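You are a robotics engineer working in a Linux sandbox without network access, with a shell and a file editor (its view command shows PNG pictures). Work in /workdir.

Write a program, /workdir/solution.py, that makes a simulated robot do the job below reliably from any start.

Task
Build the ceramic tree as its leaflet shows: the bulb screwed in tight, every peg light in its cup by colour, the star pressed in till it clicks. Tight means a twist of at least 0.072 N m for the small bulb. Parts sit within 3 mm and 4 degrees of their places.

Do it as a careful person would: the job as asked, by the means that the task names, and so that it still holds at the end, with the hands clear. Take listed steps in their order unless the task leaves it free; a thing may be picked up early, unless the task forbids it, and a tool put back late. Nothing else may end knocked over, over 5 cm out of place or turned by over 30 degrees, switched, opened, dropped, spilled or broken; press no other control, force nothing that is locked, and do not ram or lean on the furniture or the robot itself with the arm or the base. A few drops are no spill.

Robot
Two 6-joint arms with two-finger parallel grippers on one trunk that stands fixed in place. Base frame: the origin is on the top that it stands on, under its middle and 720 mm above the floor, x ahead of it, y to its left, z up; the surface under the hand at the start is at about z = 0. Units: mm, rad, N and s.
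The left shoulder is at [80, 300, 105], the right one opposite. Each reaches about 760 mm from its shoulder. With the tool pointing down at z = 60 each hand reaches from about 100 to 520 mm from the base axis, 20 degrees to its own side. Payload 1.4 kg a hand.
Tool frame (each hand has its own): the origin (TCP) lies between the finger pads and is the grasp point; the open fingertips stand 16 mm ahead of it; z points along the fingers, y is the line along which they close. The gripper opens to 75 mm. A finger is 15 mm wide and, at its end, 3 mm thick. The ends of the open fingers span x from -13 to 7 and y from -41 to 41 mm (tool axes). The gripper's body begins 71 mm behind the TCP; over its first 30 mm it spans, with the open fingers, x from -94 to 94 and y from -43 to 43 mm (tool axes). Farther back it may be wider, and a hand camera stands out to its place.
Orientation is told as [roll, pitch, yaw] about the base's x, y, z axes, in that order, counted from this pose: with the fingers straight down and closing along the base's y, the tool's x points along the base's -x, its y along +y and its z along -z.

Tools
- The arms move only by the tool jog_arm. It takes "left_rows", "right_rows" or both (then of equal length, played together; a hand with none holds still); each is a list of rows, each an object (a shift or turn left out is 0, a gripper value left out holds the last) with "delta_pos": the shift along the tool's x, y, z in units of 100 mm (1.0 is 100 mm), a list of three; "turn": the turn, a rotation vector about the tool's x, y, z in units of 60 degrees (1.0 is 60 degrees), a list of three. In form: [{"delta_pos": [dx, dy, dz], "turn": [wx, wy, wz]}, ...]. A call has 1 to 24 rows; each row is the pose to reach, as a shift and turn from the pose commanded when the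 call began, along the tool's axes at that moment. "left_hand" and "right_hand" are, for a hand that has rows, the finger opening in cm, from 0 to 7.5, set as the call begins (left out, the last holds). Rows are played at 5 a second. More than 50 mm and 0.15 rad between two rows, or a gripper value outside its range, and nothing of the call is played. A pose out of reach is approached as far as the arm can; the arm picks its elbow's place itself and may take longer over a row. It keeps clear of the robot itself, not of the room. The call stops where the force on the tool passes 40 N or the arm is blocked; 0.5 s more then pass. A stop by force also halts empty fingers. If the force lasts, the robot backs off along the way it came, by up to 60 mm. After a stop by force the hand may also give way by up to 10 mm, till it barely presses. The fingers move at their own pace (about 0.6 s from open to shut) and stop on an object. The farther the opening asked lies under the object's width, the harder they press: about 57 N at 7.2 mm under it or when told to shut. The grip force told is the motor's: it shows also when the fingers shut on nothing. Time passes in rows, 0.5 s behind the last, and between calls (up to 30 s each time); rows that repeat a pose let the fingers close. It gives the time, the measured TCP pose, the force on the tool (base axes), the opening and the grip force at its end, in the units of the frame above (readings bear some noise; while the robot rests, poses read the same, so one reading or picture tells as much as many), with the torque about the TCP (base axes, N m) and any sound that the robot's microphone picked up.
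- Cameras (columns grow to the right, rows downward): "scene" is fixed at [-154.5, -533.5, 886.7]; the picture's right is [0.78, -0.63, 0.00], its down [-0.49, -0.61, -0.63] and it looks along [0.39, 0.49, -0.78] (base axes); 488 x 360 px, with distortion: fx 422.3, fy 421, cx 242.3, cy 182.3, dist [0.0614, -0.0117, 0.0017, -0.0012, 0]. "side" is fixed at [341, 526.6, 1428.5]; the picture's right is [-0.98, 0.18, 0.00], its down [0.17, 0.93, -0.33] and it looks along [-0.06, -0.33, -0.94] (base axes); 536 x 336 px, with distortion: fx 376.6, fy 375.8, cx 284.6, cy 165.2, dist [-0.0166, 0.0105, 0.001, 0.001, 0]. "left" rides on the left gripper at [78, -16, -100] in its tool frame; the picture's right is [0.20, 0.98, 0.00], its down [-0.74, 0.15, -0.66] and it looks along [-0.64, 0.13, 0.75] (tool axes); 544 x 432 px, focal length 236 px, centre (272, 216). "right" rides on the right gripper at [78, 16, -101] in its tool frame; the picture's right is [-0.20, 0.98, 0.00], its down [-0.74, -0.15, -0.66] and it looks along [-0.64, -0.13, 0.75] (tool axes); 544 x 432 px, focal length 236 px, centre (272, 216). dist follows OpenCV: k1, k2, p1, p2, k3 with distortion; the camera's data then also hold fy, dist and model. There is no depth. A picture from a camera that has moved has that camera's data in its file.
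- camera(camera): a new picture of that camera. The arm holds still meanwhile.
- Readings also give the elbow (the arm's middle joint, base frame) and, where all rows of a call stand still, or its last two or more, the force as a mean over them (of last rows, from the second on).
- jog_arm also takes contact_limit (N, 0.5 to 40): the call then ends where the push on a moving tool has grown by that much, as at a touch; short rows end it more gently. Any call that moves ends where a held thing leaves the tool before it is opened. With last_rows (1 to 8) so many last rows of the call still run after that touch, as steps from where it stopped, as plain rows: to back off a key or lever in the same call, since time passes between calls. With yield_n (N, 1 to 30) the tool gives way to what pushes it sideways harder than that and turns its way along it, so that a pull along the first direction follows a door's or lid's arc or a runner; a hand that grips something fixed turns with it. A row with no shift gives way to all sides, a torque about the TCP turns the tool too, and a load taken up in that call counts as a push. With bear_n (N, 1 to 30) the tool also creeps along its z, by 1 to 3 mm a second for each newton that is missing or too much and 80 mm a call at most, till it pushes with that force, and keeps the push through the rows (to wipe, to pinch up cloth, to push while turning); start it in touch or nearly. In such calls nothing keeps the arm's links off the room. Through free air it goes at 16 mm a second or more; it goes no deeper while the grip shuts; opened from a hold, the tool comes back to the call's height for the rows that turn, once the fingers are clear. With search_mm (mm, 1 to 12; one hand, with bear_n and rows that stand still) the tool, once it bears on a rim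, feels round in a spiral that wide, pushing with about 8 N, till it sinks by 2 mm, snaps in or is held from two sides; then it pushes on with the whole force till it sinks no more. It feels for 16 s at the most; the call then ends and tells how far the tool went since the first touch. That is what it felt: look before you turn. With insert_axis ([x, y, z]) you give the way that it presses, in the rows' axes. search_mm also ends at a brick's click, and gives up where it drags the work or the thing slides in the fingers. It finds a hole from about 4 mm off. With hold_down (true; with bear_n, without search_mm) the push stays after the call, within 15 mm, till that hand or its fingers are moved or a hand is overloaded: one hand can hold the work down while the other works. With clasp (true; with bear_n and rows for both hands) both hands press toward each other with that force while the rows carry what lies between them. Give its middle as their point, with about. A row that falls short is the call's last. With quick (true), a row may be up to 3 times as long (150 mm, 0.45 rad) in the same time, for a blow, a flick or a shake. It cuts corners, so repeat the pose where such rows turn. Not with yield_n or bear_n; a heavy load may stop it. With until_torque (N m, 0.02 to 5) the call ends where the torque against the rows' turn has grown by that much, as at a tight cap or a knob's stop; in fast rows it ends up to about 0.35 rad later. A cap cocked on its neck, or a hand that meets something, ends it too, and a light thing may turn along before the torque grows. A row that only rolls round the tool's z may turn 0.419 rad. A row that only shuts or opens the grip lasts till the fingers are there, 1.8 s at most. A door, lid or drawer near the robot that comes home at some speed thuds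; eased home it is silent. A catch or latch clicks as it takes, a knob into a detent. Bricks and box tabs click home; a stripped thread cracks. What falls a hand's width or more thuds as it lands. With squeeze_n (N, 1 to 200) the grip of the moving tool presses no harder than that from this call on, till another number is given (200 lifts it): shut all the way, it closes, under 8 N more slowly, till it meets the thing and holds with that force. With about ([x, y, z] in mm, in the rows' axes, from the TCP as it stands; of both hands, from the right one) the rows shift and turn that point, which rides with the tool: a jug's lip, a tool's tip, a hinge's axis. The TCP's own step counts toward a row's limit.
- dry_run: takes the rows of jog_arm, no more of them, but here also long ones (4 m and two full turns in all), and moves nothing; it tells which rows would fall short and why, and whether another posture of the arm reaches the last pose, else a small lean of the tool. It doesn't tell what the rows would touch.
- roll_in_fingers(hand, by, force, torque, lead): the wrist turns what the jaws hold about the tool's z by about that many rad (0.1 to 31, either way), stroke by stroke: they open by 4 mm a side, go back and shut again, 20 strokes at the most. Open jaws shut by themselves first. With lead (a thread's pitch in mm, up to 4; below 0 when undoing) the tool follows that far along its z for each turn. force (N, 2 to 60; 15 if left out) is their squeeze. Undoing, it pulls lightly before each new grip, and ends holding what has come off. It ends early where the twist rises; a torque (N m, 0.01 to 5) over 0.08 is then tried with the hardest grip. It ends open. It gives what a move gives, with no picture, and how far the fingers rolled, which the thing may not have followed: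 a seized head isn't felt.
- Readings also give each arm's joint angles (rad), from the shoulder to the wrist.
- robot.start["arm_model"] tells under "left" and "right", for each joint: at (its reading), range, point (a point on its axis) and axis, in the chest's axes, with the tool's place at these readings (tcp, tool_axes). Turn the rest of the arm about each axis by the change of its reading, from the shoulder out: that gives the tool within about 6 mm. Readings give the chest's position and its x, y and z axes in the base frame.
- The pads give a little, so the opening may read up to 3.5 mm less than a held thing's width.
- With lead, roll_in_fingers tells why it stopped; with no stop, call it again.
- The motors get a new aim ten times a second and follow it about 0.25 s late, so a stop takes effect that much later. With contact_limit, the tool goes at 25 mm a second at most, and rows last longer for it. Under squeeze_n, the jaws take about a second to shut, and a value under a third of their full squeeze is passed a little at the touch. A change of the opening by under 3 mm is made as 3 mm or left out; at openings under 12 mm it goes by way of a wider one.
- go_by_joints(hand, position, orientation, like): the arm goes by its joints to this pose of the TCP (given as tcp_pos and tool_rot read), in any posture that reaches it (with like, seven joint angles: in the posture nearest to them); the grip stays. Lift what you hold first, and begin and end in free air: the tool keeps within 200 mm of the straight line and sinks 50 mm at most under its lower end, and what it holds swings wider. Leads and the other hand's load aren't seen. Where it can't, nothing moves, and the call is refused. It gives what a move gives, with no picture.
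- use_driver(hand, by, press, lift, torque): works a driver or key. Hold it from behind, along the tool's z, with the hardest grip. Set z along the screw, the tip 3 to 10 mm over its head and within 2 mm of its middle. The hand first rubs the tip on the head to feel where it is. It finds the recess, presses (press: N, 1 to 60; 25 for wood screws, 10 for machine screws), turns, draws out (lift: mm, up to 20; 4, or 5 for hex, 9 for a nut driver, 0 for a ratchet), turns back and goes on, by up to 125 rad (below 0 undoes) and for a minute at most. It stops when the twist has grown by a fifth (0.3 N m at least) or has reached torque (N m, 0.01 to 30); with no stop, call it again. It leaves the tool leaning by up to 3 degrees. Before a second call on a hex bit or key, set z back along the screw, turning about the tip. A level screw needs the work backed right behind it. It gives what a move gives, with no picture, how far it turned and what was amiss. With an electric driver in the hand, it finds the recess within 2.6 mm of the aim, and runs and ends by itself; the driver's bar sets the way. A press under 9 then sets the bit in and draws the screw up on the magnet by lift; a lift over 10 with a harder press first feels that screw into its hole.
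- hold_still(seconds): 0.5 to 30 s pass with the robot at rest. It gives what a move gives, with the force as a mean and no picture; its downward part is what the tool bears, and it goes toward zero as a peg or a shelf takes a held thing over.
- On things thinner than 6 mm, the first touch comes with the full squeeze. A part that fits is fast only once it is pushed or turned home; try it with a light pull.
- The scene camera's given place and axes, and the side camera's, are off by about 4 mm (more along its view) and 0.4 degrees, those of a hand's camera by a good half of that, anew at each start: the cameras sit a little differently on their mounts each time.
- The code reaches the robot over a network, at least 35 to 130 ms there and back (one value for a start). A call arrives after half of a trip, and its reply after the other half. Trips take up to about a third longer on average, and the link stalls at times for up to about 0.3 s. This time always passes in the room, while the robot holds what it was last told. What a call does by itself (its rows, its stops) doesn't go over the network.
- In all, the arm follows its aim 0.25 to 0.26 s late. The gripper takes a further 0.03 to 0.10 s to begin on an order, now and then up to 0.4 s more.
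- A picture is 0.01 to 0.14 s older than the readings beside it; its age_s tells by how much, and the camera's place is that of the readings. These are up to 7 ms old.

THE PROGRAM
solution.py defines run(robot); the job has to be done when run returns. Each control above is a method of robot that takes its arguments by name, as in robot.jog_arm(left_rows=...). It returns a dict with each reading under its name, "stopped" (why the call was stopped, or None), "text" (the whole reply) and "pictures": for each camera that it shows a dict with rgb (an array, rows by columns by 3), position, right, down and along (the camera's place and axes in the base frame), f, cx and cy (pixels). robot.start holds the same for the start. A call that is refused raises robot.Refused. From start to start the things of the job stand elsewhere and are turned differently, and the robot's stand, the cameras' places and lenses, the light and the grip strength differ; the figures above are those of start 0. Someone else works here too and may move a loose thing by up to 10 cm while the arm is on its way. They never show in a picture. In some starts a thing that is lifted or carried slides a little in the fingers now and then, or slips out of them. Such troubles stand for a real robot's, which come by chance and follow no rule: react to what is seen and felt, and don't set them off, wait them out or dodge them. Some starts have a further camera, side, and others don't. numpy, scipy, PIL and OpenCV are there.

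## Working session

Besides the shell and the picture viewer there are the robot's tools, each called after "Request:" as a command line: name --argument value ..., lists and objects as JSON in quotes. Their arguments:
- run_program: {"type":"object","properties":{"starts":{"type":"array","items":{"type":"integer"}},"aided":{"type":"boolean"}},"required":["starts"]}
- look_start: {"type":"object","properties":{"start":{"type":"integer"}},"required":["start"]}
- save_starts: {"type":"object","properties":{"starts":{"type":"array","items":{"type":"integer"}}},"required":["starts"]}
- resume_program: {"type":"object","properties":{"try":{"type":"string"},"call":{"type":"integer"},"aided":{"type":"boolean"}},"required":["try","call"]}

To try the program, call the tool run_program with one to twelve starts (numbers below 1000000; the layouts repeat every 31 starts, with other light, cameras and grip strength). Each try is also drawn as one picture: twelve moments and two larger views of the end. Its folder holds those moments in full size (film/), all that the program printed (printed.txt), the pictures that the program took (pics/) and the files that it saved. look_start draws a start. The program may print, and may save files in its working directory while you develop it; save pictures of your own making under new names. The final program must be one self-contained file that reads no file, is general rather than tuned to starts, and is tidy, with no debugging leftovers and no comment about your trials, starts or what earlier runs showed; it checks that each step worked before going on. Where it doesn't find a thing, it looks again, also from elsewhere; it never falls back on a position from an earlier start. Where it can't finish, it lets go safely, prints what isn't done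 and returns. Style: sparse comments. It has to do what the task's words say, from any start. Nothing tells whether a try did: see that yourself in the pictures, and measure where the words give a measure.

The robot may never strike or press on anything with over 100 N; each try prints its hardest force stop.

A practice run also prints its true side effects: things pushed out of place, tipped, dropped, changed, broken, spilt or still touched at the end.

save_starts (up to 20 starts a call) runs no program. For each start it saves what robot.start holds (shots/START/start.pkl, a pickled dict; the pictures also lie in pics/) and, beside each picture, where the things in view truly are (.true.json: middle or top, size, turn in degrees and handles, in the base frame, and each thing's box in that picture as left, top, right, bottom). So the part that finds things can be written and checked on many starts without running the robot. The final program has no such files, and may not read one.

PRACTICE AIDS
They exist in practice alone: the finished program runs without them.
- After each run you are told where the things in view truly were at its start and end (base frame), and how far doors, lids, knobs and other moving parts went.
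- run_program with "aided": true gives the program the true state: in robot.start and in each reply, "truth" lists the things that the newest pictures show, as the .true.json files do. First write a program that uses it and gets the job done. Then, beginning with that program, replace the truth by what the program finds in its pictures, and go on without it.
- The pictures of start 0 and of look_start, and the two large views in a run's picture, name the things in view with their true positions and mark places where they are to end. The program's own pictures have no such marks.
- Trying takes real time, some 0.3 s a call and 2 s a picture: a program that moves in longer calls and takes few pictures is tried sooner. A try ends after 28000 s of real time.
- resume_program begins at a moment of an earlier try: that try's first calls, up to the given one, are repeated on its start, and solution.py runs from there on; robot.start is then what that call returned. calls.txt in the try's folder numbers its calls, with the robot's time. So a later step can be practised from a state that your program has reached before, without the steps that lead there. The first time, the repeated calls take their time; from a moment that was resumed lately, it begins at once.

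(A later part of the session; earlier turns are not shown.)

Request:
run_program --starts '[1267,1268,1269,1270,1271,1272,1273,1274,1275,1276]'

```text
start 1267: the program ran to its end; ended at 1596 s after 875 calls; force stops 0; side effects: none; picture: runs/030_start1267/film.png
truly, at the start (base frame, mm): large tree tier middle [449.0, 374.0, 43.0], turned 115.0 degrees; red peg light middle [300.0, 443.0, 27.0], turned -64.0 degrees; yellow peg light middle [304.0, -262.0, 27.0], turned 55.0 degrees; red peg light middle [290.0, 289.0, 27.0], turned -174.0 degrees; yellow peg light middle [307.0, -399.0, 27.0], turned -61.0 degrees; yellow peg light middle [313.0, -447.0, 27.0], turned 14.0 degrees; medium tree tier middle [411.0, -229.0, 41.0], turned -92.0 degrees; blue peg light middle [270.0, 375.0, 29.0], turned -90.0 degrees; blue peg light middle [237.0, -222.0, 27.0], turned 51.0 degrees; blue peg light middle [246.0, 250.0, 27.0], turned -105.0 degrees; blue peg light middle [275.0, -335.0, 29.0], turned -90.0 degrees; small tree tier middle [452.0, 60.0, 43.0], turned -49.0 degrees; orange peg light middle [270.0, 335.0, 29.0], turned -90.0 degrees; orange peg light middle [275.0, -295.0, 29.0], turned -90.0 degrees; orange peg light middle [202.0, -414.0, 6.0], turned 85.0 degrees; small bulb middle [386.0, -360.0, 21.0], turned -9.0 degrees
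truly, at the end (base frame, mm): large tree tier middle [296.0, 85.0, 73.0], turned 90.0 degrees; red peg light middle [368.0, 127.0, 69.0], turned -73.0 degrees; yellow peg light middle [296.0, 169.0, 69.0], turned 128.0 degrees; yellow peg light middle [368.0, 43.0, 69.0], turned -51.0 degrees; red peg light middle [224.0, 128.0, 69.0], turned 151.0 degrees; medium tree tier middle [295.0, 87.0, 121.0], turned -60.0 degrees; blue peg light middle [345.0, 116.0, 122.0], turned -100.0 degrees; blue peg light middle [266.0, 138.0, 122.0], turned 48.0 degrees; blue peg light middle [324.0, 36.0, 122.0], turned -168.0 degrees; small tree tier middle [296.0, 85.0, 169.0], turned -91.0 degrees; orange peg light middle [267.0, 102.0, 174.0], turned -140.0 degrees; orange peg light middle [294.0, 52.0, 174.0], turned 0.0 degrees; orange peg light middle [325.0, 101.0, 174.0], turned 180.0 degrees; small bulb middle [295.0, 87.0, 68.0], turned -73.0 degrees; yellow star middle [296.0, 85.0, 221.0], turned 90.0 degrees; tree parts board middle [375.0, -340.0, 13.0], turned -90.0 degrees

start 1268: the program ran to its end; ended at 1920 s after 1122 calls; force stops 0; side effects: none; picture: runs/030_start1268/film.png
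truly, at the start (base frame, mm): large tree tier middle [437.0, 394.0, 43.0], turned 31.0 degrees; red peg light middle [270.0, 415.0, 29.0], turned -90.0 degrees; yellow peg light middle [227.0, -231.0, 27.0], turned -112.0 degrees; red peg light middle [270.0, 295.0, 29.0], turned -90.0 degrees; yellow peg light middle [330.0, -502.0, 17.0], turned -13.0 degrees; medium tree tier middle [430.0, -219.0, 41.0], turned 171.0 degrees; blue peg light middle [270.0, 375.0, 29.0], turned -90.0 degrees; blue peg light middle [250.0, -193.0, 27.0], turned -178.0 degrees; blue peg light middle [244.0, 246.0, 27.0], turned 29.0 degrees; blue peg light middle [353.0, -340.0, 27.0], turned 126.0 degrees; small tree tier middle [449.0, 0.0, 40.0], turned -7.0 degrees; orange peg light middle [270.0, 335.0, 29.0], turned -90.0 degrees; orange peg light middle [304.0, -317.0, 27.0], turned 130.0 degrees; orange peg light middle [305.0, -411.0, 27.0], turned -72.0 degrees; small bulb middle [374.0, -466.0, 21.0], turned -84.0 degrees; yellow star middle [435.0, -410.0, 43.0], turned -90.0 degrees
truly, at the end (base frame, mm): large tree tier middle [294.0, 86.0, 73.0], turned -30.0 degrees; red peg light middle [366.0, 127.0, 69.0], turned -90.0 degrees; yellow peg light middle [295.0, 169.0, 69.0], turned -113.0 degrees; red peg light middle [222.0, 128.0, 69.0], turned -120.0 degrees; yellow peg light middle [222.0, 44.0, 69.0], turned -41.0 degrees; yellow peg light middle [367.0, 44.0, 69.0], turned 65.0 degrees; medium tree tier middle [295.0, 87.0, 121.0], turned -149.0 degrees; blue peg light middle [265.0, 137.0, 122.0], turned 177.0 degrees; blue peg light middle [345.0, 117.0, 122.0], turned 54.0 degrees; blue peg light middle [245.0, 57.0, 122.0], turned 166.0 degrees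; small tree tier middle [295.0, 86.0, 169.0], turned 31.0 degrees; orange peg light middle [266.0, 102.0, 174.0], turned -137.0 degrees; orange peg light middle [296.0, 53.0, 174.0], turned -138.0 degrees; orange peg light middle [323.0, 103.0, 174.0], turned -35.0 degrees; small bulb middle [295.0, 87.0, 68.0], turned -74.0 degrees; yellow star middle [295.0, 86.0, 221.0], turned 90.0 degrees

start 1269: the program ran to its end; ended at 815 s after 471 calls; force stops 0; side effects: none; picture: runs/030_start1269/film.png
truly, at the start (base frame, mm): large tree tier middle [456.0, 396.0, 43.0], turned 47.0 degrees; red peg light middle [219.0, 505.0, 6.0], turned -158.0 degrees; yellow peg light middle [252.0, -245.0, 27.0], turned 145.0 degrees; yellow peg light middle [294.0, -364.0, 27.0], turned -32.0 degrees; red peg light middle [231.0, 229.0, 27.0], turned -10.0 degrees; yellow peg light middle [364.0, -499.0, 17.0], turned -64.0 degrees; medium tree tier middle [388.0, -232.0, 41.0], turned -22.0 degrees; blue peg light middle [290.0, 378.0, 27.0], turned -85.0 degrees; blue peg light middle [275.0, -335.0, 29.0], turned -90.0 degrees; small tree tier middle [425.0, 66.0, 43.0], turned 148.0 degrees; orange peg light middle [308.0, 328.0, 16.0], turned 93.0 degrees; orange peg light middle [275.0, -295.0, 29.0], turned -90.0 degrees; orange peg light middle [315.0, -402.0, 27.0], turned 146.0 degrees; small bulb middle [402.0, -435.0, 21.0], turned 55.0 degrees; yellow star middle [435.0, -410.0, 43.0], turned -90.0 degrees; tree work board middle [355.0, 245.0, 11.0], turned -90.0 degrees
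truly, at the end (base frame, mm): large tree tier middle [456.0, 396.0, 43.0], turned 47.0 degrees; red peg light middle [219.0, 505.0, 6.0], turned -158.0 degrees; yellow peg light middle [252.0, -245.0, 27.0], turned 145.0 degrees; red peg light middle [270.0, 295.0, 29.0], turned -90.0 degrees; yellow peg light middle [294.0, -364.0, 27.0], turned -32.0 degrees; red peg light middle [231.0, 229.0, 27.0], turned -10.0 degrees; yellow peg light middle [364.0, -499.0, 17.0], turned -64.0 degrees; medium tree tier middle [388.0, -232.0, 41.0], turned -22.0 degrees; blue peg light middle [262.0, -196.0, 27.0], turned 133.0 degrees; blue peg light middle [270.0, 255.0, 29.0], turned -90.0 degrees; blue peg light middle [275.0, -335.0, 29.0], turned -90.0 degrees; small tree tier middle [425.0, 66.0, 43.0], turned 148.0 degrees; orange peg light middle [308.0, 328.0, 16.0], turned 93.0 degrees; orange peg light middle [275.0, -295.0, 29.0], turned -90.0 degrees; orange peg light middle [315.0, -402.0, 27.0], turned 146.0 degrees; small bulb middle [276.0, 54.0, 21.0], turned -54.0 degrees
The tree is not finished: the bulb could not be brought to its place. Not in place: bulb, star, large tier, red peg light, yellow peg light, medium tier, blue peg light, small tier, orange peg light.

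start 1270: the program ran to its end; ended at 1324 s after 750 calls; force stops 0; side effects: none; picture: runs/030_start1270/film.png
truly, at the start (base frame, mm): large tree tier middle [452.0, 411.0, 43.0], turned -13.0 degrees; yellow peg light middle [275.0, -255.0, 29.0], turned -90.0 degrees; red peg light middle [301.0, 288.0, 27.0], turned 100.0 degrees; yellow peg light middle [331.0, -376.0, 27.0], turned -37.0 degrees; red peg light middle [433.0, 238.0, 27.0], turned -13.0 degrees; yellow peg light middle [214.0, -484.0, 17.0], turned 82.0 degrees; medium tree tier middle [409.0, -218.0, 41.0], turned 25.0 degrees; blue peg light middle [230.0, -235.0, 27.0], turned 20.0 degrees; blue peg light middle [357.0, 258.0, 27.0], turned 71.0 degrees; blue peg light middle [275.0, -335.0, 29.0], turned -90.0 degrees; small tree tier middle [438.0, 163.0, 43.0], turned 93.0 degrees; orange peg light middle [275.0, -295.0, 29.0], turned -90.0 degrees; orange peg light middle [322.0, -424.0, 27.0], turned 85.0 degrees; small bulb middle [398.0, -462.0, 21.0], turned -58.0 degrees; yellow star middle [435.0, -410.0, 43.0], turned -90.0 degrees; tree work board middle [355.0, 245.0, 11.0], turned -90.0 degrees
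truly, at the end (base frame, mm): large tree tier middle [295.0, 86.0, 73.0], turned -90.0 degrees; red peg light middle [368.0, 128.0, 69.0], turned -78.0 degrees; yellow peg light middle [223.0, 44.0, 69.0], turned -70.0 degrees; yellow peg light middle [367.0, 44.0, 69.0], turned 0.0 degrees; red peg light middle [223.0, 128.0, 69.0], turned -32.0 degrees; yellow peg light middle [295.0, 169.0, 69.0], turned 142.0 degrees; medium tree tier middle [296.0, 87.0, 121.0], turned 29.0 degrees; blue peg light middle [347.0, 115.0, 122.0], turned -89.0 degrees; blue peg light middle [324.0, 37.0, 122.0], turned 18.0 degrees; blue peg light middle [245.0, 59.0, 122.0], turned -41.0 degrees; small tree tier middle [297.0, 88.0, 169.0], turned 151.0 degrees; orange peg light middle [268.0, 104.0, 174.0], turned -135.0 degrees; orange peg light middle [297.0, 55.0, 174.0], turned 12.0 degrees; orange peg light middle [325.0, 105.0, 174.0], turned 106.0 degrees; small bulb middle [295.0, 87.0, 68.0], turned -75.0 degrees; yellow star middle [297.0, 88.0, 221.0], turned 91.0 degrees

start 1271: the program ran to its end; ended at 1430 s after 804 calls; force stops 0; side effects: none; picture: runs/030_start1271/film.png
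truly, at the start (base frame, mm): large tree tier middle [409.0, 387.0, 43.0], turned -96.0 degrees; red peg light middle [240.0, 503.0, 6.0], turned 170.0 degrees; yellow peg light middle [321.0, -270.0, 27.0], turned -5.0 degrees; red peg light middle [270.0, 295.0, 29.0], turned -90.0 degrees; yellow peg light middle [275.0, -375.0, 29.0], turned -90.0 degrees; red peg light middle [308.0, 171.0, 27.0], turned 123.0 degrees; yellow peg light middle [332.0, -480.0, 27.0], turned 79.0 degrees; medium tree tier middle [431.0, -263.0, 41.0], turned 169.0 degrees; blue peg light middle [270.0, 375.0, 29.0], turned -90.0 degrees; blue peg light middle [216.0, 258.0, 27.0], turned 78.0 degrees; blue peg light middle [275.0, -335.0, 29.0], turned -90.0 degrees; small tree tier middle [464.0, 106.0, 43.0], turned 131.0 degrees; orange peg light middle [270.0, 335.0, 29.0], turned -90.0 degrees; orange peg light middle [314.0, -320.0, 27.0], turned -72.0 degrees; orange peg light middle [275.0, -415.0, 29.0], turned -90.0 degrees; small bulb middle [393.0, -416.0, 21.0], turned 31.0 degrees
truly, at the end (base frame, mm): large tree tier middle [294.0, 86.0, 73.0], turned -150.0 degrees; red peg light middle [366.0, 127.0, 69.0], turned -109.0 degrees; yellow peg light middle [294.0, 170.0, 69.0], turned 63.0 degrees; red peg light middle [222.0, 128.0, 69.0], turned -121.0 degrees; yellow peg light middle [222.0, 44.0, 69.0], turned -41.0 degrees; red peg light middle [294.0, 2.0, 69.0], turned 90.0 degrees; yellow peg light middle [366.0, 44.0, 69.0], turned 115.0 degrees; medium tree tier middle [295.0, 87.0, 121.0], turned -150.0 degrees; blue peg light middle [346.0, 116.0, 122.0], turned -99.0 degrees; blue peg light middle [266.0, 138.0, 122.0], turned 79.0 degrees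; blue peg light middle [325.0, 37.0, 122.0], turned 9.0 degrees; blue peg light middle [245.0, 58.0, 122.0], turned -41.0 degrees; small tree tier middle [294.0, 87.0, 169.0], turned 150.0 degrees; orange peg light middle [265.0, 104.0, 174.0], turned -140.0 degrees; orange peg light middle [323.0, 104.0, 174.0], turned -16.0 degrees; orange peg light middle [293.0, 54.0, 174.0], turned 30.0 degrees

start 1272: the program ran to its end; ended at 1987 s after 1209 calls; force stops 0; side effects: none; picture: runs/030_start1272/film.png
truly, at the start (base frame, mm): large tree tier middle [459.0, 421.0, 43.0], turned 97.0 degrees; red peg light middle [281.0, 483.0, 17.0], turned -2.0 degrees; yellow peg light middle [304.0, -241.0, 27.0], turned 114.0 degrees; red peg light middle [270.0, 295.0, 29.0], turned -90.0 degrees; yellow peg light middle [321.0, -358.0, 27.0], turned -56.0 degrees; yellow peg light middle [236.0, -431.0, 27.0], turned -81.0 degrees; medium tree tier middle [432.0, -275.0, 41.0], turned 165.0 degrees; blue peg light middle [270.0, 375.0, 29.0], turned -90.0 degrees; blue peg light middle [251.0, -223.0, 27.0], turned -171.0 degrees; blue peg light middle [335.0, 254.0, 27.0], turned 30.0 degrees; blue peg light middle [275.0, -335.0, 29.0], turned -90.0 degrees; small tree tier middle [441.0, 66.0, 43.0], turned 66.0 degrees; orange peg light middle [270.0, 335.0, 29.0], turned -90.0 degrees; orange peg light middle [275.0, -295.0, 29.0], turned -90.0 degrees; orange peg light middle [309.0, -403.0, 27.0], turned -145.0 degrees; small bulb middle [355.0, -410.0, 37.0], turned -90.0 degrees
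truly, at the end (base frame, mm): large tree tier middle [293.0, 85.0, 73.0], turned 30.0 degrees; red peg light middle [365.0, 127.0, 69.0], turned -61.0 degrees; yellow peg light middle [221.0, 43.0, 69.0], turned -18.0 degrees; yellow peg light middle [294.0, 168.0, 69.0], turned 33.0 degrees; medium tree tier middle [293.0, 85.0, 121.0], turned -150.0 degrees; blue peg light middle [264.0, 135.0, 122.0], turned -169.0 degrees; blue peg light middle [343.0, 114.0, 122.0], turned 66.0 degrees; blue peg light middle [243.0, 56.0, 122.0], turned -42.0 degrees; small tree tier middle [292.0, 84.0, 169.0], turned 30.0 degrees; orange peg light middle [264.0, 100.0, 174.0], turned -151.0 degrees; orange peg light middle [292.0, 51.0, 174.0], turned 15.0 degrees; orange peg light middle [321.0, 100.0, 174.0], turned -108.0 degrees; small bulb middle [294.0, 87.0, 68.0], turned -31.0 degrees; yellow star middle [292.0, 84.0, 221.0], turned 89.0 degrees; tree parts board middle [375.0, -340.0, 13.0], turned -90.0 degrees; tree work board middle [355.0, 245.0, 11.0], turned -90.0 degrees

start 1273: the program ran to its end; ended at 1307 s after 734 calls; force stops 0; side effects: none; picture: runs/030_start1273/film.png
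truly, at the start (base frame, mm): large tree tier middle [466.0, 460.0, 43.0], turned -123.0 degrees; yellow peg light middle [302.0, -422.0, 27.0], turned 162.0 degrees; medium tree tier middle [507.0, -237.0, 41.0], turned 180.0 degrees; blue peg light middle [269.0, -119.0, 6.0], turned -150.0 degrees; small tree tier middle [480.0, -9.0, 33.0], turned 176.0 degrees; orange peg light middle [339.0, -235.0, 27.0], turned -40.0 degrees; small bulb middle [355.0, -360.0, 37.0], turned -90.0 degrees; yellow star middle [435.0, -360.0, 43.0], turned -90.0 degrees; tree work board middle [355.0, 295.0, 11.0], turned -90.0 degrees; tree parts board middle [375.0, -290.0, 13.0], turned -90.0 degrees; tree stand middle [295.0, 137.0, 33.0], turned -90.0 degrees; tree leaflet middle [640.0, 60.0, 133.0], turned -90.0 degrees
truly, at the end (base frame, mm): large tree tier middle [294.0, 138.0, 73.0], turned -151.0 degrees; red peg light middle [367.0, 179.0, 69.0], turned -101.0 degrees; yellow peg light middle [295.0, 222.0, 69.0], turned -75.0 degrees; red peg light middle [222.0, 181.0, 69.0], turned 3.0 degrees; yellow peg light middle [222.0, 97.0, 69.0], turned -138.0 degrees; medium tree tier middle [295.0, 137.0, 121.0], turned -150.0 degrees; blue peg light middle [266.0, 187.0, 122.0], turned 52.0 degrees; blue peg light middle [346.0, 166.0, 122.0], turned 175.0 degrees; blue peg light middle [245.0, 108.0, 122.0], turned 146.0 degrees; small tree tier middle [294.0, 135.0, 169.0], turned 149.0 degrees; orange peg light middle [323.0, 152.0, 174.0], turned -110.0 degrees; small bulb middle [295.0, 137.0, 68.0], turned -30.0 degrees; yellow star middle [294.0, 135.0, 221.0], turned 91.0 degrees; tree work board middle [355.0, 295.0, 11.0], turned -90.0 degrees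; tree parts board middle [375.0, -290.0, 13.0], turned -90.0 degrees; tree stand middle [295.0, 137.0, 33.0], turned -91.0 degrees

start 1274: the program ran to its end; ended at 1349 s after 789 calls; force stops 0; side effects: none; picture: runs/030_start1274/film.png
truly, at the start (base frame, mm): large tree tier middle [462.0, 399.0, 43.0], turned 36.0 degrees; red peg light middle [228.0, 506.0, 6.0], turned 28.0 degrees; yellow peg light middle [272.0, -246.0, 29.0], turned -89.0 degrees; red peg light middle [270.0, 295.0, 29.0], turned -90.0 degrees; yellow peg light middle [304.0, -388.0, 27.0], turned -65.0 degrees; red peg light middle [192.0, 166.0, 17.0], turned 159.0 degrees; medium tree tier middle [399.0, -239.0, 41.0], turned -105.0 degrees; blue peg light middle [270.0, 375.0, 29.0], turned -90.0 degrees; blue peg light middle [271.0, -206.0, 29.0], turned -89.0 degrees; small tree tier middle [439.0, -1.0, 40.0], turned 98.0 degrees; orange peg light middle [270.0, 335.0, 29.0], turned -90.0 degrees; orange peg light middle [304.0, -420.0, 27.0], turned -171.0 degrees; small bulb middle [383.0, -364.0, 21.0], turned -13.0 degrees; yellow star middle [435.0, -398.0, 43.0], turned -89.0 degrees; tree parts board middle [373.0, -329.0, 13.0], turned -89.0 degrees; tree work board middle [355.0, 245.0, 11.0], turned -90.0 degrees
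truly, at the end (base frame, mm): large tree tier middle [294.0, 87.0, 73.0], turned -30.0 degrees; red peg light middle [221.0, 128.0, 69.0], turned -26.0 degrees; yellow peg light middle [221.0, 45.0, 69.0], turned -71.0 degrees; red peg light middle [366.0, 130.0, 69.0], turned -59.0 degrees; yellow peg light middle [293.0, 171.0, 69.0], turned 23.0 degrees; medium tree tier middle [295.0, 87.0, 121.0], turned -61.0 degrees; blue peg light middle [346.0, 116.0, 122.0], turned -109.0 degrees; blue peg light middle [267.0, 138.0, 122.0], turned -142.0 degrees; blue peg light middle [245.0, 58.0, 122.0], turned -30.0 degrees; small tree tier middle [295.0, 87.0, 169.0], turned 150.0 degrees; orange peg light middle [266.0, 105.0, 174.0], turned -141.0 degrees; orange peg light middle [323.0, 104.0, 174.0], turned -42.0 degrees; orange peg light middle [294.0, 54.0, 174.0], turned -88.0 degrees; small bulb middle [295.0, 87.0, 68.0], turned 140.0 degrees; yellow star middle [295.0, 87.0, 221.0], turned 91.0 degrees; tree parts board middle [373.0, -329.0, 13.0], turned -89.0 degrees

start 1275: the program ran to its end; ended at 1464 s after 851 calls; force stops 0; side effects: none; picture: runs/030_start1275/film.png
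truly, at the start (base frame, mm): large tree tier middle [436.0, 442.0, 43.0], turned 154.0 degrees; red peg light middle [275.0, 459.0, 27.0], turned -92.0 degrees; yellow peg light middle [211.0, -260.0, 17.0], turned -95.0 degrees; red peg light middle [270.0, 295.0, 29.0], turned -90.0 degrees; yellow peg light middle [307.0, -361.0, 27.0], turned 103.0 degrees; red peg light middle [235.0, 176.0, 27.0], turned 126.0 degrees; yellow peg light middle [337.0, -485.0, 27.0], turned -135.0 degrees; medium tree tier middle [417.0, -235.0, 41.0], turned -123.0 degrees; blue peg light middle [270.0, 375.0, 29.0], turned -90.0 degrees; blue peg light middle [237.0, 251.0, 27.0], turned 98.0 degrees; blue peg light middle [275.0, -335.0, 29.0], turned -90.0 degrees; small tree tier middle [451.0, 120.0, 43.0], turned 56.0 degrees; orange peg light middle [270.0, 335.0, 29.0], turned -90.0 degrees; orange peg light middle [275.0, -295.0, 29.0], turned -90.0 degrees; orange peg light middle [211.0, -431.0, 17.0], turned -141.0 degrees; small bulb middle [355.0, -410.0, 37.0], turned -90.0 degrees
truly, at the end (base frame, mm): large tree tier middle [294.0, 87.0, 73.0], turned 89.0 degrees; red peg light middle [366.0, 128.0, 69.0], turned -92.0 degrees; yellow peg light middle [366.0, 44.0, 69.0], turned -79.0 degrees; red peg light middle [293.0, 3.0, 69.0], turned -180.0 degrees; yellow peg light middle [295.0, 170.0, 69.0], turned 180.0 degrees; red peg light middle [222.0, 129.0, 69.0], turned 155.0 degrees; yellow peg light middle [222.0, 46.0, 69.0], turned -71.0 degrees; medium tree tier middle [294.0, 87.0, 121.0], turned -60.0 degrees; blue peg light middle [344.0, 116.0, 122.0], turned -98.0 degrees; blue peg light middle [265.0, 138.0, 122.0], turned 66.0 degrees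; blue peg light middle [323.0, 37.0, 122.0], turned 40.0 degrees; blue peg light middle [244.0, 58.0, 122.0], turned -40.0 degrees; small tree tier middle [293.0, 86.0, 169.0], turned 30.0 degrees; orange peg light middle [264.0, 103.0, 174.0], turned -141.0 degrees; orange peg light middle [294.0, 53.0, 174.0], turned 18.0 degrees; orange peg light middle [322.0, 102.0, 174.0], turned -132.0 degrees

start 1276: the program ran to its end; ended at 1842 s after 958 calls; force stops 0; side effects: none; picture: runs/030_start1276/film.png
truly, at the start (base frame, mm): large tree tier middle [446.0, 421.0, 43.0], turned -1.0 degrees; yellow peg light middle [269.0, -254.0, 29.0], turned -89.0 degrees; red peg light middle [270.0, 295.0, 29.0], turned -90.0 degrees; yellow peg light middle [271.0, -374.0, 29.0], turned -89.0 degrees; red peg light middle [235.0, 176.0, 27.0], turned -83.0 degrees; yellow peg light middle [307.0, -471.0, 27.0], turned 157.0 degrees; medium tree tier middle [413.0, -220.0, 41.0], turned -98.0 degrees; blue peg light middle [294.0, 374.0, 27.0], turned -74.0 degrees; blue peg light middle [228.0, 244.0, 27.0], turned -48.0 degrees; blue peg light middle [307.0, -320.0, 16.0], turned 101.0 degrees; small tree tier middle [464.0, -3.0, 40.0], turned 95.0 degrees; orange peg light middle [270.0, 335.0, 29.0], turned -90.0 degrees; orange peg light middle [296.0, -285.0, 27.0], turned -141.0 degrees; orange peg light middle [313.0, -393.0, 27.0], turned -21.0 degrees; small bulb middle [351.0, -408.0, 37.0], turned -89.0 degrees; yellow star middle [431.0, -407.0, 43.0], turned -89.0 degrees
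truly, at the end (base frame, mm): large tree tier middle [295.0, 87.0, 73.0], turned -89.0 degrees; red peg light middle [367.0, 130.0, 69.0], turned -81.0 degrees; yellow peg light middle [368.0, 46.0, 69.0], turned -71.0 degrees; red peg light middle [222.0, 127.0, 69.0], turned -12.0 degrees; yellow peg light middle [294.0, 171.0, 69.0], turned -95.0 degrees; medium tree tier middle [296.0, 87.0, 121.0], turned -59.0 degrees; blue peg light middle [267.0, 137.0, 122.0], turned -134.0 degrees; blue peg light middle [246.0, 57.0, 122.0], turned 19.0 degrees; blue peg light middle [326.0, 37.0, 122.0], turned -110.0 degrees; blue peg light middle [347.0, 117.0, 122.0], turned 89.0 degrees; small tree tier middle [296.0, 87.0, 169.0], turned 152.0 degrees; orange peg light middle [267.0, 103.0, 174.0], turned -137.0 degrees; orange peg light middle [297.0, 53.0, 174.0], turned -62.0 degrees; orange peg light middle [324.0, 104.0, 174.0], turned 41.0 degrees; small bulb middle [295.0, 87.0, 68.0], turned -31.0 degrees; yellow star middle [296.0, 87.0, 221.0], turned 93.0 degrees
```

```bash
cd /workdir && export OMP_NUM_THREADS=1 OPENBLAS_NUM_THREADS=1; cat t81.py; for n in 1267 1268 1269 1270 1271 1272 1273 1274 1275 1276; do echo "== $n"; cat runs/030_start$n/printed.txt; ls runs/030_start$n/pics | wc -l; done; python t81.py 030 1267 1268 1270; ls runs/030_start1269 runs/030_start1269/film
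```

```text
import sys, glob, json, os, numpy as np, cv2
# the last pictures of runs, cropped round the tree
rows=[]
def crop(im,label,S=320):
    hsv=cv2.cvtColor(im,cv2.COLOR_BGR2HSV)
    m=((hsv[...,0]>45)&(hsv[...,0]<85)&(hsv[...,1]>90)).astype('u1')
    m=cv2.morphologyEx(cv2.morphologyEx(m,cv2.MORPH_OPEN,np.ones((2,2))),cv2.MORPH_CLOSE,np.ones((9,9)))
    n,l,st,c=cv2.connectedComponentsWithStats(m)
    if n<2: return np.zeros((S,S,3),'u1'),0
    k=1+st[1:,4].argmax();x,y,w,h,a=st[k];r=max(w,h)*0.68+6;u,v=x+w/2,y+h/2
    M=np.array([[S/2/r,0,S/2-u*S/2/r],[0,S/2/r,S/2-v*S/2/r]])
    c=cv2.warpAffine(im,M,(S,S),flags=cv2.INTER_CUBIC);cv2.putText(c,label,(4,16),0,.5,(255,255,255),2);return c,a
for n in sys.argv[2:]:
    d=f'runs/{sys.argv[1]}_start{n}'
    fs=sorted(glob.glob(d+'/pics/*.png'),key=lambda f:int(os.path.basename(f).split('_')[0]))
    L=[f for f in fs[-8:] if 'left' in f];R=[f for f in fs[-8:] if 'right' in f]
    row=[crop(cv2.imread(sorted(glob.glob(d+'/film/*'))[-1]),n)[0]]
    for f in [R[-1]]+L[:2]: row.append(crop(cv2.imread(f),os.path.basename(f)[:-4])[0])
    rows.append(np.hstack(row))
cv2.imwrite('v/a.png',np.vstack(rows))
== 1267
346
== 1268
318
== 1269
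The tree is not finished: the bulb could not be brought to its place. Not in place: bulb, star, large tier, red peg light, yellow peg light, medium tier, blue peg light, small tier, orange peg light.
264
== 1270
302
== 1271
336
== 1272
372
== 1273
306
== 1274
308
== 1275
330
== 1276
412
runs/030_start1269:
calls.txt
film
film.png
pics
printed.txt
solution.py

runs/030_start1269/film:
00_0s.png
01_26s.png
02_66s.png
03_92s.png
04_147s.png
05_206s.png
06_257s.png
07_360s.png
08_444s.png
09_553s.png
10_760s.png
11_815s.pngTraceback (most recent call last):
  File "/workdir/t81.py", line 18, in <module>
    for f in [R[-1]]+L[:2]: row.append(crop(cv2.imread(f),os.path.basename(f)[:-4])[0])
              ~^^^^
IndexError: list index out of range
```

View /workdir/runs/030_start1269/film.png

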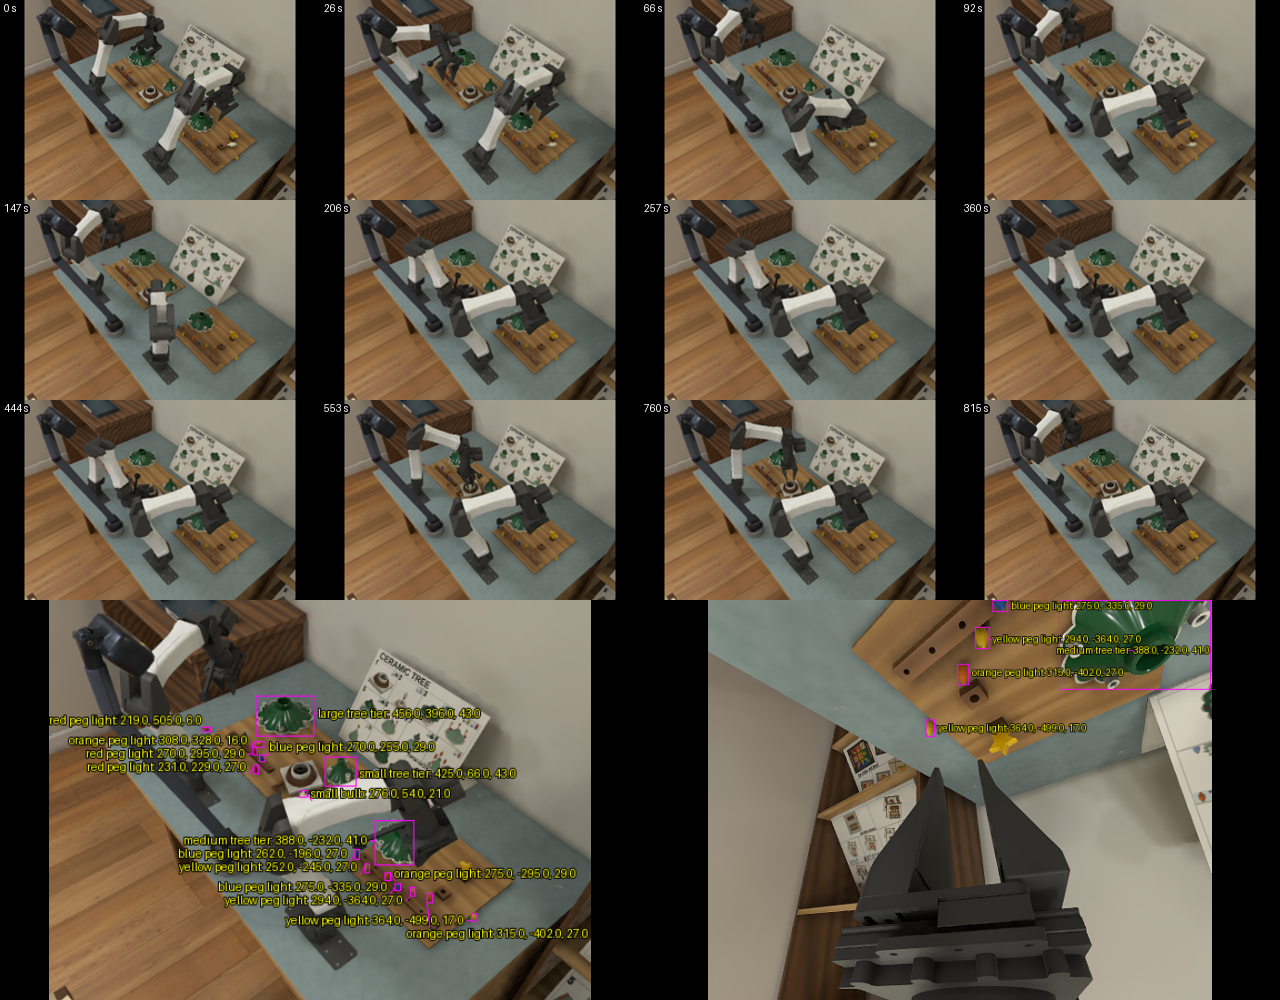

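Request:
save_starts --starts '[1267,1268,1269,1270,1271,1272,1273,1274,1275,1276]'

```text
shots/1267: start.pkl, pics/000_scene.true.json, pics/000_right.true.json, pics/000_left.true.json, pics/000_side.true.json
shots/1268: start.pkl, pics/000_scene.true.json, pics/000_right.true.json, pics/000_left.true.json, pics/000_side.true.json
shots/1269: start.pkl, pics/000_scene.true.json, pics/000_right.true.json, pics/000_left.true.json, pics/000_side.true.json
shots/1270: start.pkl, pics/000_scene.true.json, pics/000_right.true.json, pics/000_left.true.json, pics/000_side.true.json
shots/1271: start.pkl, pics/000_scene.true.json, pics/000_right.true.json, pics/000_left.true.json, pics/000_side.true.json
shots/1272: start.pkl, pics/000_scene.true.json, pics/000_right.true.json, pics/000_left.true.json, pics/000_side.true.json
shots/1273: start.pkl, pics/000_scene.true.json, pics/000_right.true.json, pics/000_left.true.json, pics/000_side.true.json
shots/1274: start.pkl, pics/000_scene.true.json, pics/000_right.true.json, pics/000_left.true.json, pics/000_side.true.json
shots/1275: start.pkl, pics/000_scene.true.json, pics/000_right.true.json, pics/000_left.true.json, pics/000_side.true.json
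shots/1276: start.pkl, pics/000_scene.true.json, pics/000_right.true.json, pics/000_left.true.json, pics/000_side.true.json
```

```bash
cd /workdir && export OMP_NUM_THREADS=1 OPENBLAS_NUM_THREADS=1; for n in 1267 1268 1270 1271 1272 1273 1274 1275 1276; do echo "== $n: $(ls runs/030_start$n/pics | grep png | sort -n | tail -12 | tr '\n' ' ')"; done; cat t83.py; cat runs/030_start1269/calls.txt | cut -c1-150 | sed -n 60,200p
```

```text
== 1267: 906_right.png 909_right.png 910_right.png 913_right.png 916_left.png 918_left.png 920_left.png 922_left.png 926_left.png 929_left.png 932_left.png 935_left.png 
== 1268: 1094_right.png 1098_right.png 1159_right.png 1166_right.png 1167_right.png 1170_right.png 1173_left.png 1175_left.png 1177_left.png 1179_left.png 1183_left.png 1186_left.png 
== 1270: 753_right.png 758_right.png 763_right.png 768_right.png 786_right.png 793_right.png 794_right.png 797_right.png 800_left.png 802_left.png 804_left.png 806_left.png 
== 1271: 818_right.png 824_right.png 829_right.png 833_right.png 847_right.png 850_right.png 851_right.png 853_right.png 856_left.png 858_left.png 860_left.png 862_left.png 
== 1272: 1244_right.png 1247_left.png 1249_left.png 1251_left.png 1253_left.png 1256_left.png 1259_left.png 1264_right.png 1266_right.png 1269_left.png 1271_left.png 1274_left.png 
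== 1273: 741_left.png 748_right.png 753_right.png 758_right.png 762_right.png 773_right.png 778_right.png 779_right.png 781_right.png 785_left.png 788_left.png 791_left.png 
== 1274: 798_left.png 803_right.png 810_right.png 815_right.png 819_right.png 831_right.png 836_right.png 837_right.png 839_right.png 842_left.png 844_left.png 846_left.png 
== 1275: 878_right.png 885_right.png 886_right.png 889_right.png 892_left.png 894_left.png 896_left.png 898_left.png 901_left.png 904_left.png 907_right.png 909_right.png 
== 1276: 984_right.png 985_right.png 989_right.png 992_left.png 994_left.png 996_left.png 1000_right.png 1003_right.png 1006_left.png 1011_left.png 1017_left.png 1020_left.png 
from rebuild import *
for n in sys.argv[2:]:
    j,V=rebuild(sys.argv[1],n);print('==',n,j.room.stand.pose[0].round(1),round(np.degrees(yaw_of(j.room.stand.pose[1])),1),[v.n for v in V])
    for t in j.room.parts:
        if isinstance(t.shape,Tier):
            print('  ',t.shape.name,' '.join(f"{v.n}:{np.degrees(gap(p:=fit(t.shape,t.pose,[v],np.diag([1,1,.7,.004,.004,.03])),t.seat.pose())[5]):.1f}({agreement(t.shape,p,v)[0]})" for v in V))
    for v in V: v.arm=v.arm.side
    j.robot=None
    for a in j.arms: a.robot=None;a.reply=None
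    pickle.dump((j,V),open(f'/tmp/rb_{n}.pkl','wb'))
60 135.2 s jog_arm
61 137.8 s jog_arm
62 139.9 s jog_arm
63 143.5 s jog_arm
64 146.9 s jog_arm
65 149.5 s jog_arm
66 150.4 s jog_arm
67 151.4 s jog_arm
68 153.2 s jog_arm
69 155.8 s jog_arm
70 155.9 s camera
71 160.1 s jog_arm
72 160.2 s camera
73 164.4 s jog_arm
74 164.4 s camera
75 166.5 s jog_arm
76 170.7 s jog_arm
77 174.1 s jog_arm
78 177.3 s jog_arm
79 177.4 s camera
80 179.6 s jog_arm
81 180.6 s jog_arm
82 182.8 s jog_arm
83 184.9 s jog_arm
84 187.5 s jog_arm
85 187.6 s camera
86 191.4 s jog_arm
87 195.4 s jog_arm
88 195.5 s camera
89 197.8 s jog_arm
90 198.8 s jog_arm
91 198.8 s camera
92 199.9 s jog_arm
93 200.9 s jog_arm
94 201.8 s jog_arm
95 202.8 s jog_arm
96 203.8 s jog_arm
97 205.8 s jog_arm
98 207.6 s jog_arm
99 209.3 s jog_arm
100 211.3 s jog_arm
101 212.3 s jog_arm
102 213.3 s jog_arm
103 214.2 s jog_arm
104 216.2 s jog_arm
105 218.1 s jog_arm
106 219.9 s jog_arm
107 221.6 s jog_arm
108 224.0 s jog_arm
109 225.0 s jog_arm
110 226.0 s jog_arm
111 228.0 s jog_arm
112 229.7 s jog_arm
113 231.5 s jog_arm
114 233.5 s jog_arm
115 235.3 s jog_arm
116 237.3 s jog_arm
117 239.0 s jog_arm
118 240.8 s jog_arm
119 242.8 s jog_arm
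120 245.0 s jog_arm
121 246.9 s jog_arm
122 248.9 s jog_arm
123 249.9 s jog_arm
124 250.9 s jog_arm
125 251.8 s jog_arm
126 252.8 s jog_arm
127 254.8 s jog_arm
128 256.6 s jog_arm
129 258.4 s jog_arm
130 260.1 s jog_arm
131 262.5 s jog_arm
132 263.6 s jog_arm
133 265.6 s jog_arm
134 267.3 s jog_arm
135 269.1 s jog_arm
136 271.1 s jog_arm
137 273.1 s jog_arm
138 275.0 s jog_arm
139 277.0 s jog_arm
140 278.0 s jog_arm
141 280.0 s jog_arm
142 281.8 s jog_arm
143 283.5 s jog_arm
144 285.3 s jog_arm
145 287.7 s jog_arm
146 288.7 s jog_arm
147 289.6 s jog_arm
148 290.6 s jog_arm
149 291.6 s jog_arm
150 292.6 s jog_arm
151 294.5 s jog_arm
152 296.5 s jog_arm
153 298.5 s jog_arm
154 300.1 s jog_arm
155 302.6 s jog_arm
156 304.7 s jog_arm
157 305.7 s jog_arm
158 306.7 s jog_arm
159 307.7 s jog_arm
160 308.6 s jog_arm
161 309.6 s jog_arm
162 311.6 s jog_arm
163 313.6 s jog_arm
164 315.6 s jog_arm
165 317.1 s jog_arm
166 319.3 s jog_arm
167 321.5 s jog_arm
168 323.1 s jog_arm
169 323.2 s camera
170 325.5 s jog_arm
171 326.4 s jog_arm
172 326.5 s camera
173 328.8 s jog_arm
174 329.8 s jog_arm
175 330.8 s jog_arm
176 332.7 s jog_arm
177 334.5 s jog_arm
178 336.3 s jog_arm
179 338.3 s jog_arm
180 340.2 s jog_arm
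181 341.2 s jog_arm
182 342.2 s jog_arm
183 344.2 s jog_arm
184 345.1 s jog_arm
185 346.1 s jog_arm
186 347.1 s jog_arm
187 349.1 s jog_arm
188 350.9 s jog_arm
189 352.6 s jog_arm
190 354.6 s jog_arm
191 356.6 s jog_arm
192 357.6 s jog_arm
193 359.6 s jog_arm
194 361.5 s jog_arm
195 362.5 s jog_arm
196 364.5 s jog_arm
197 366.5 s jog_arm
198 368.2 s jog_arm
199 370.0 s jog_arm
200 371.8 s jog_arm
```

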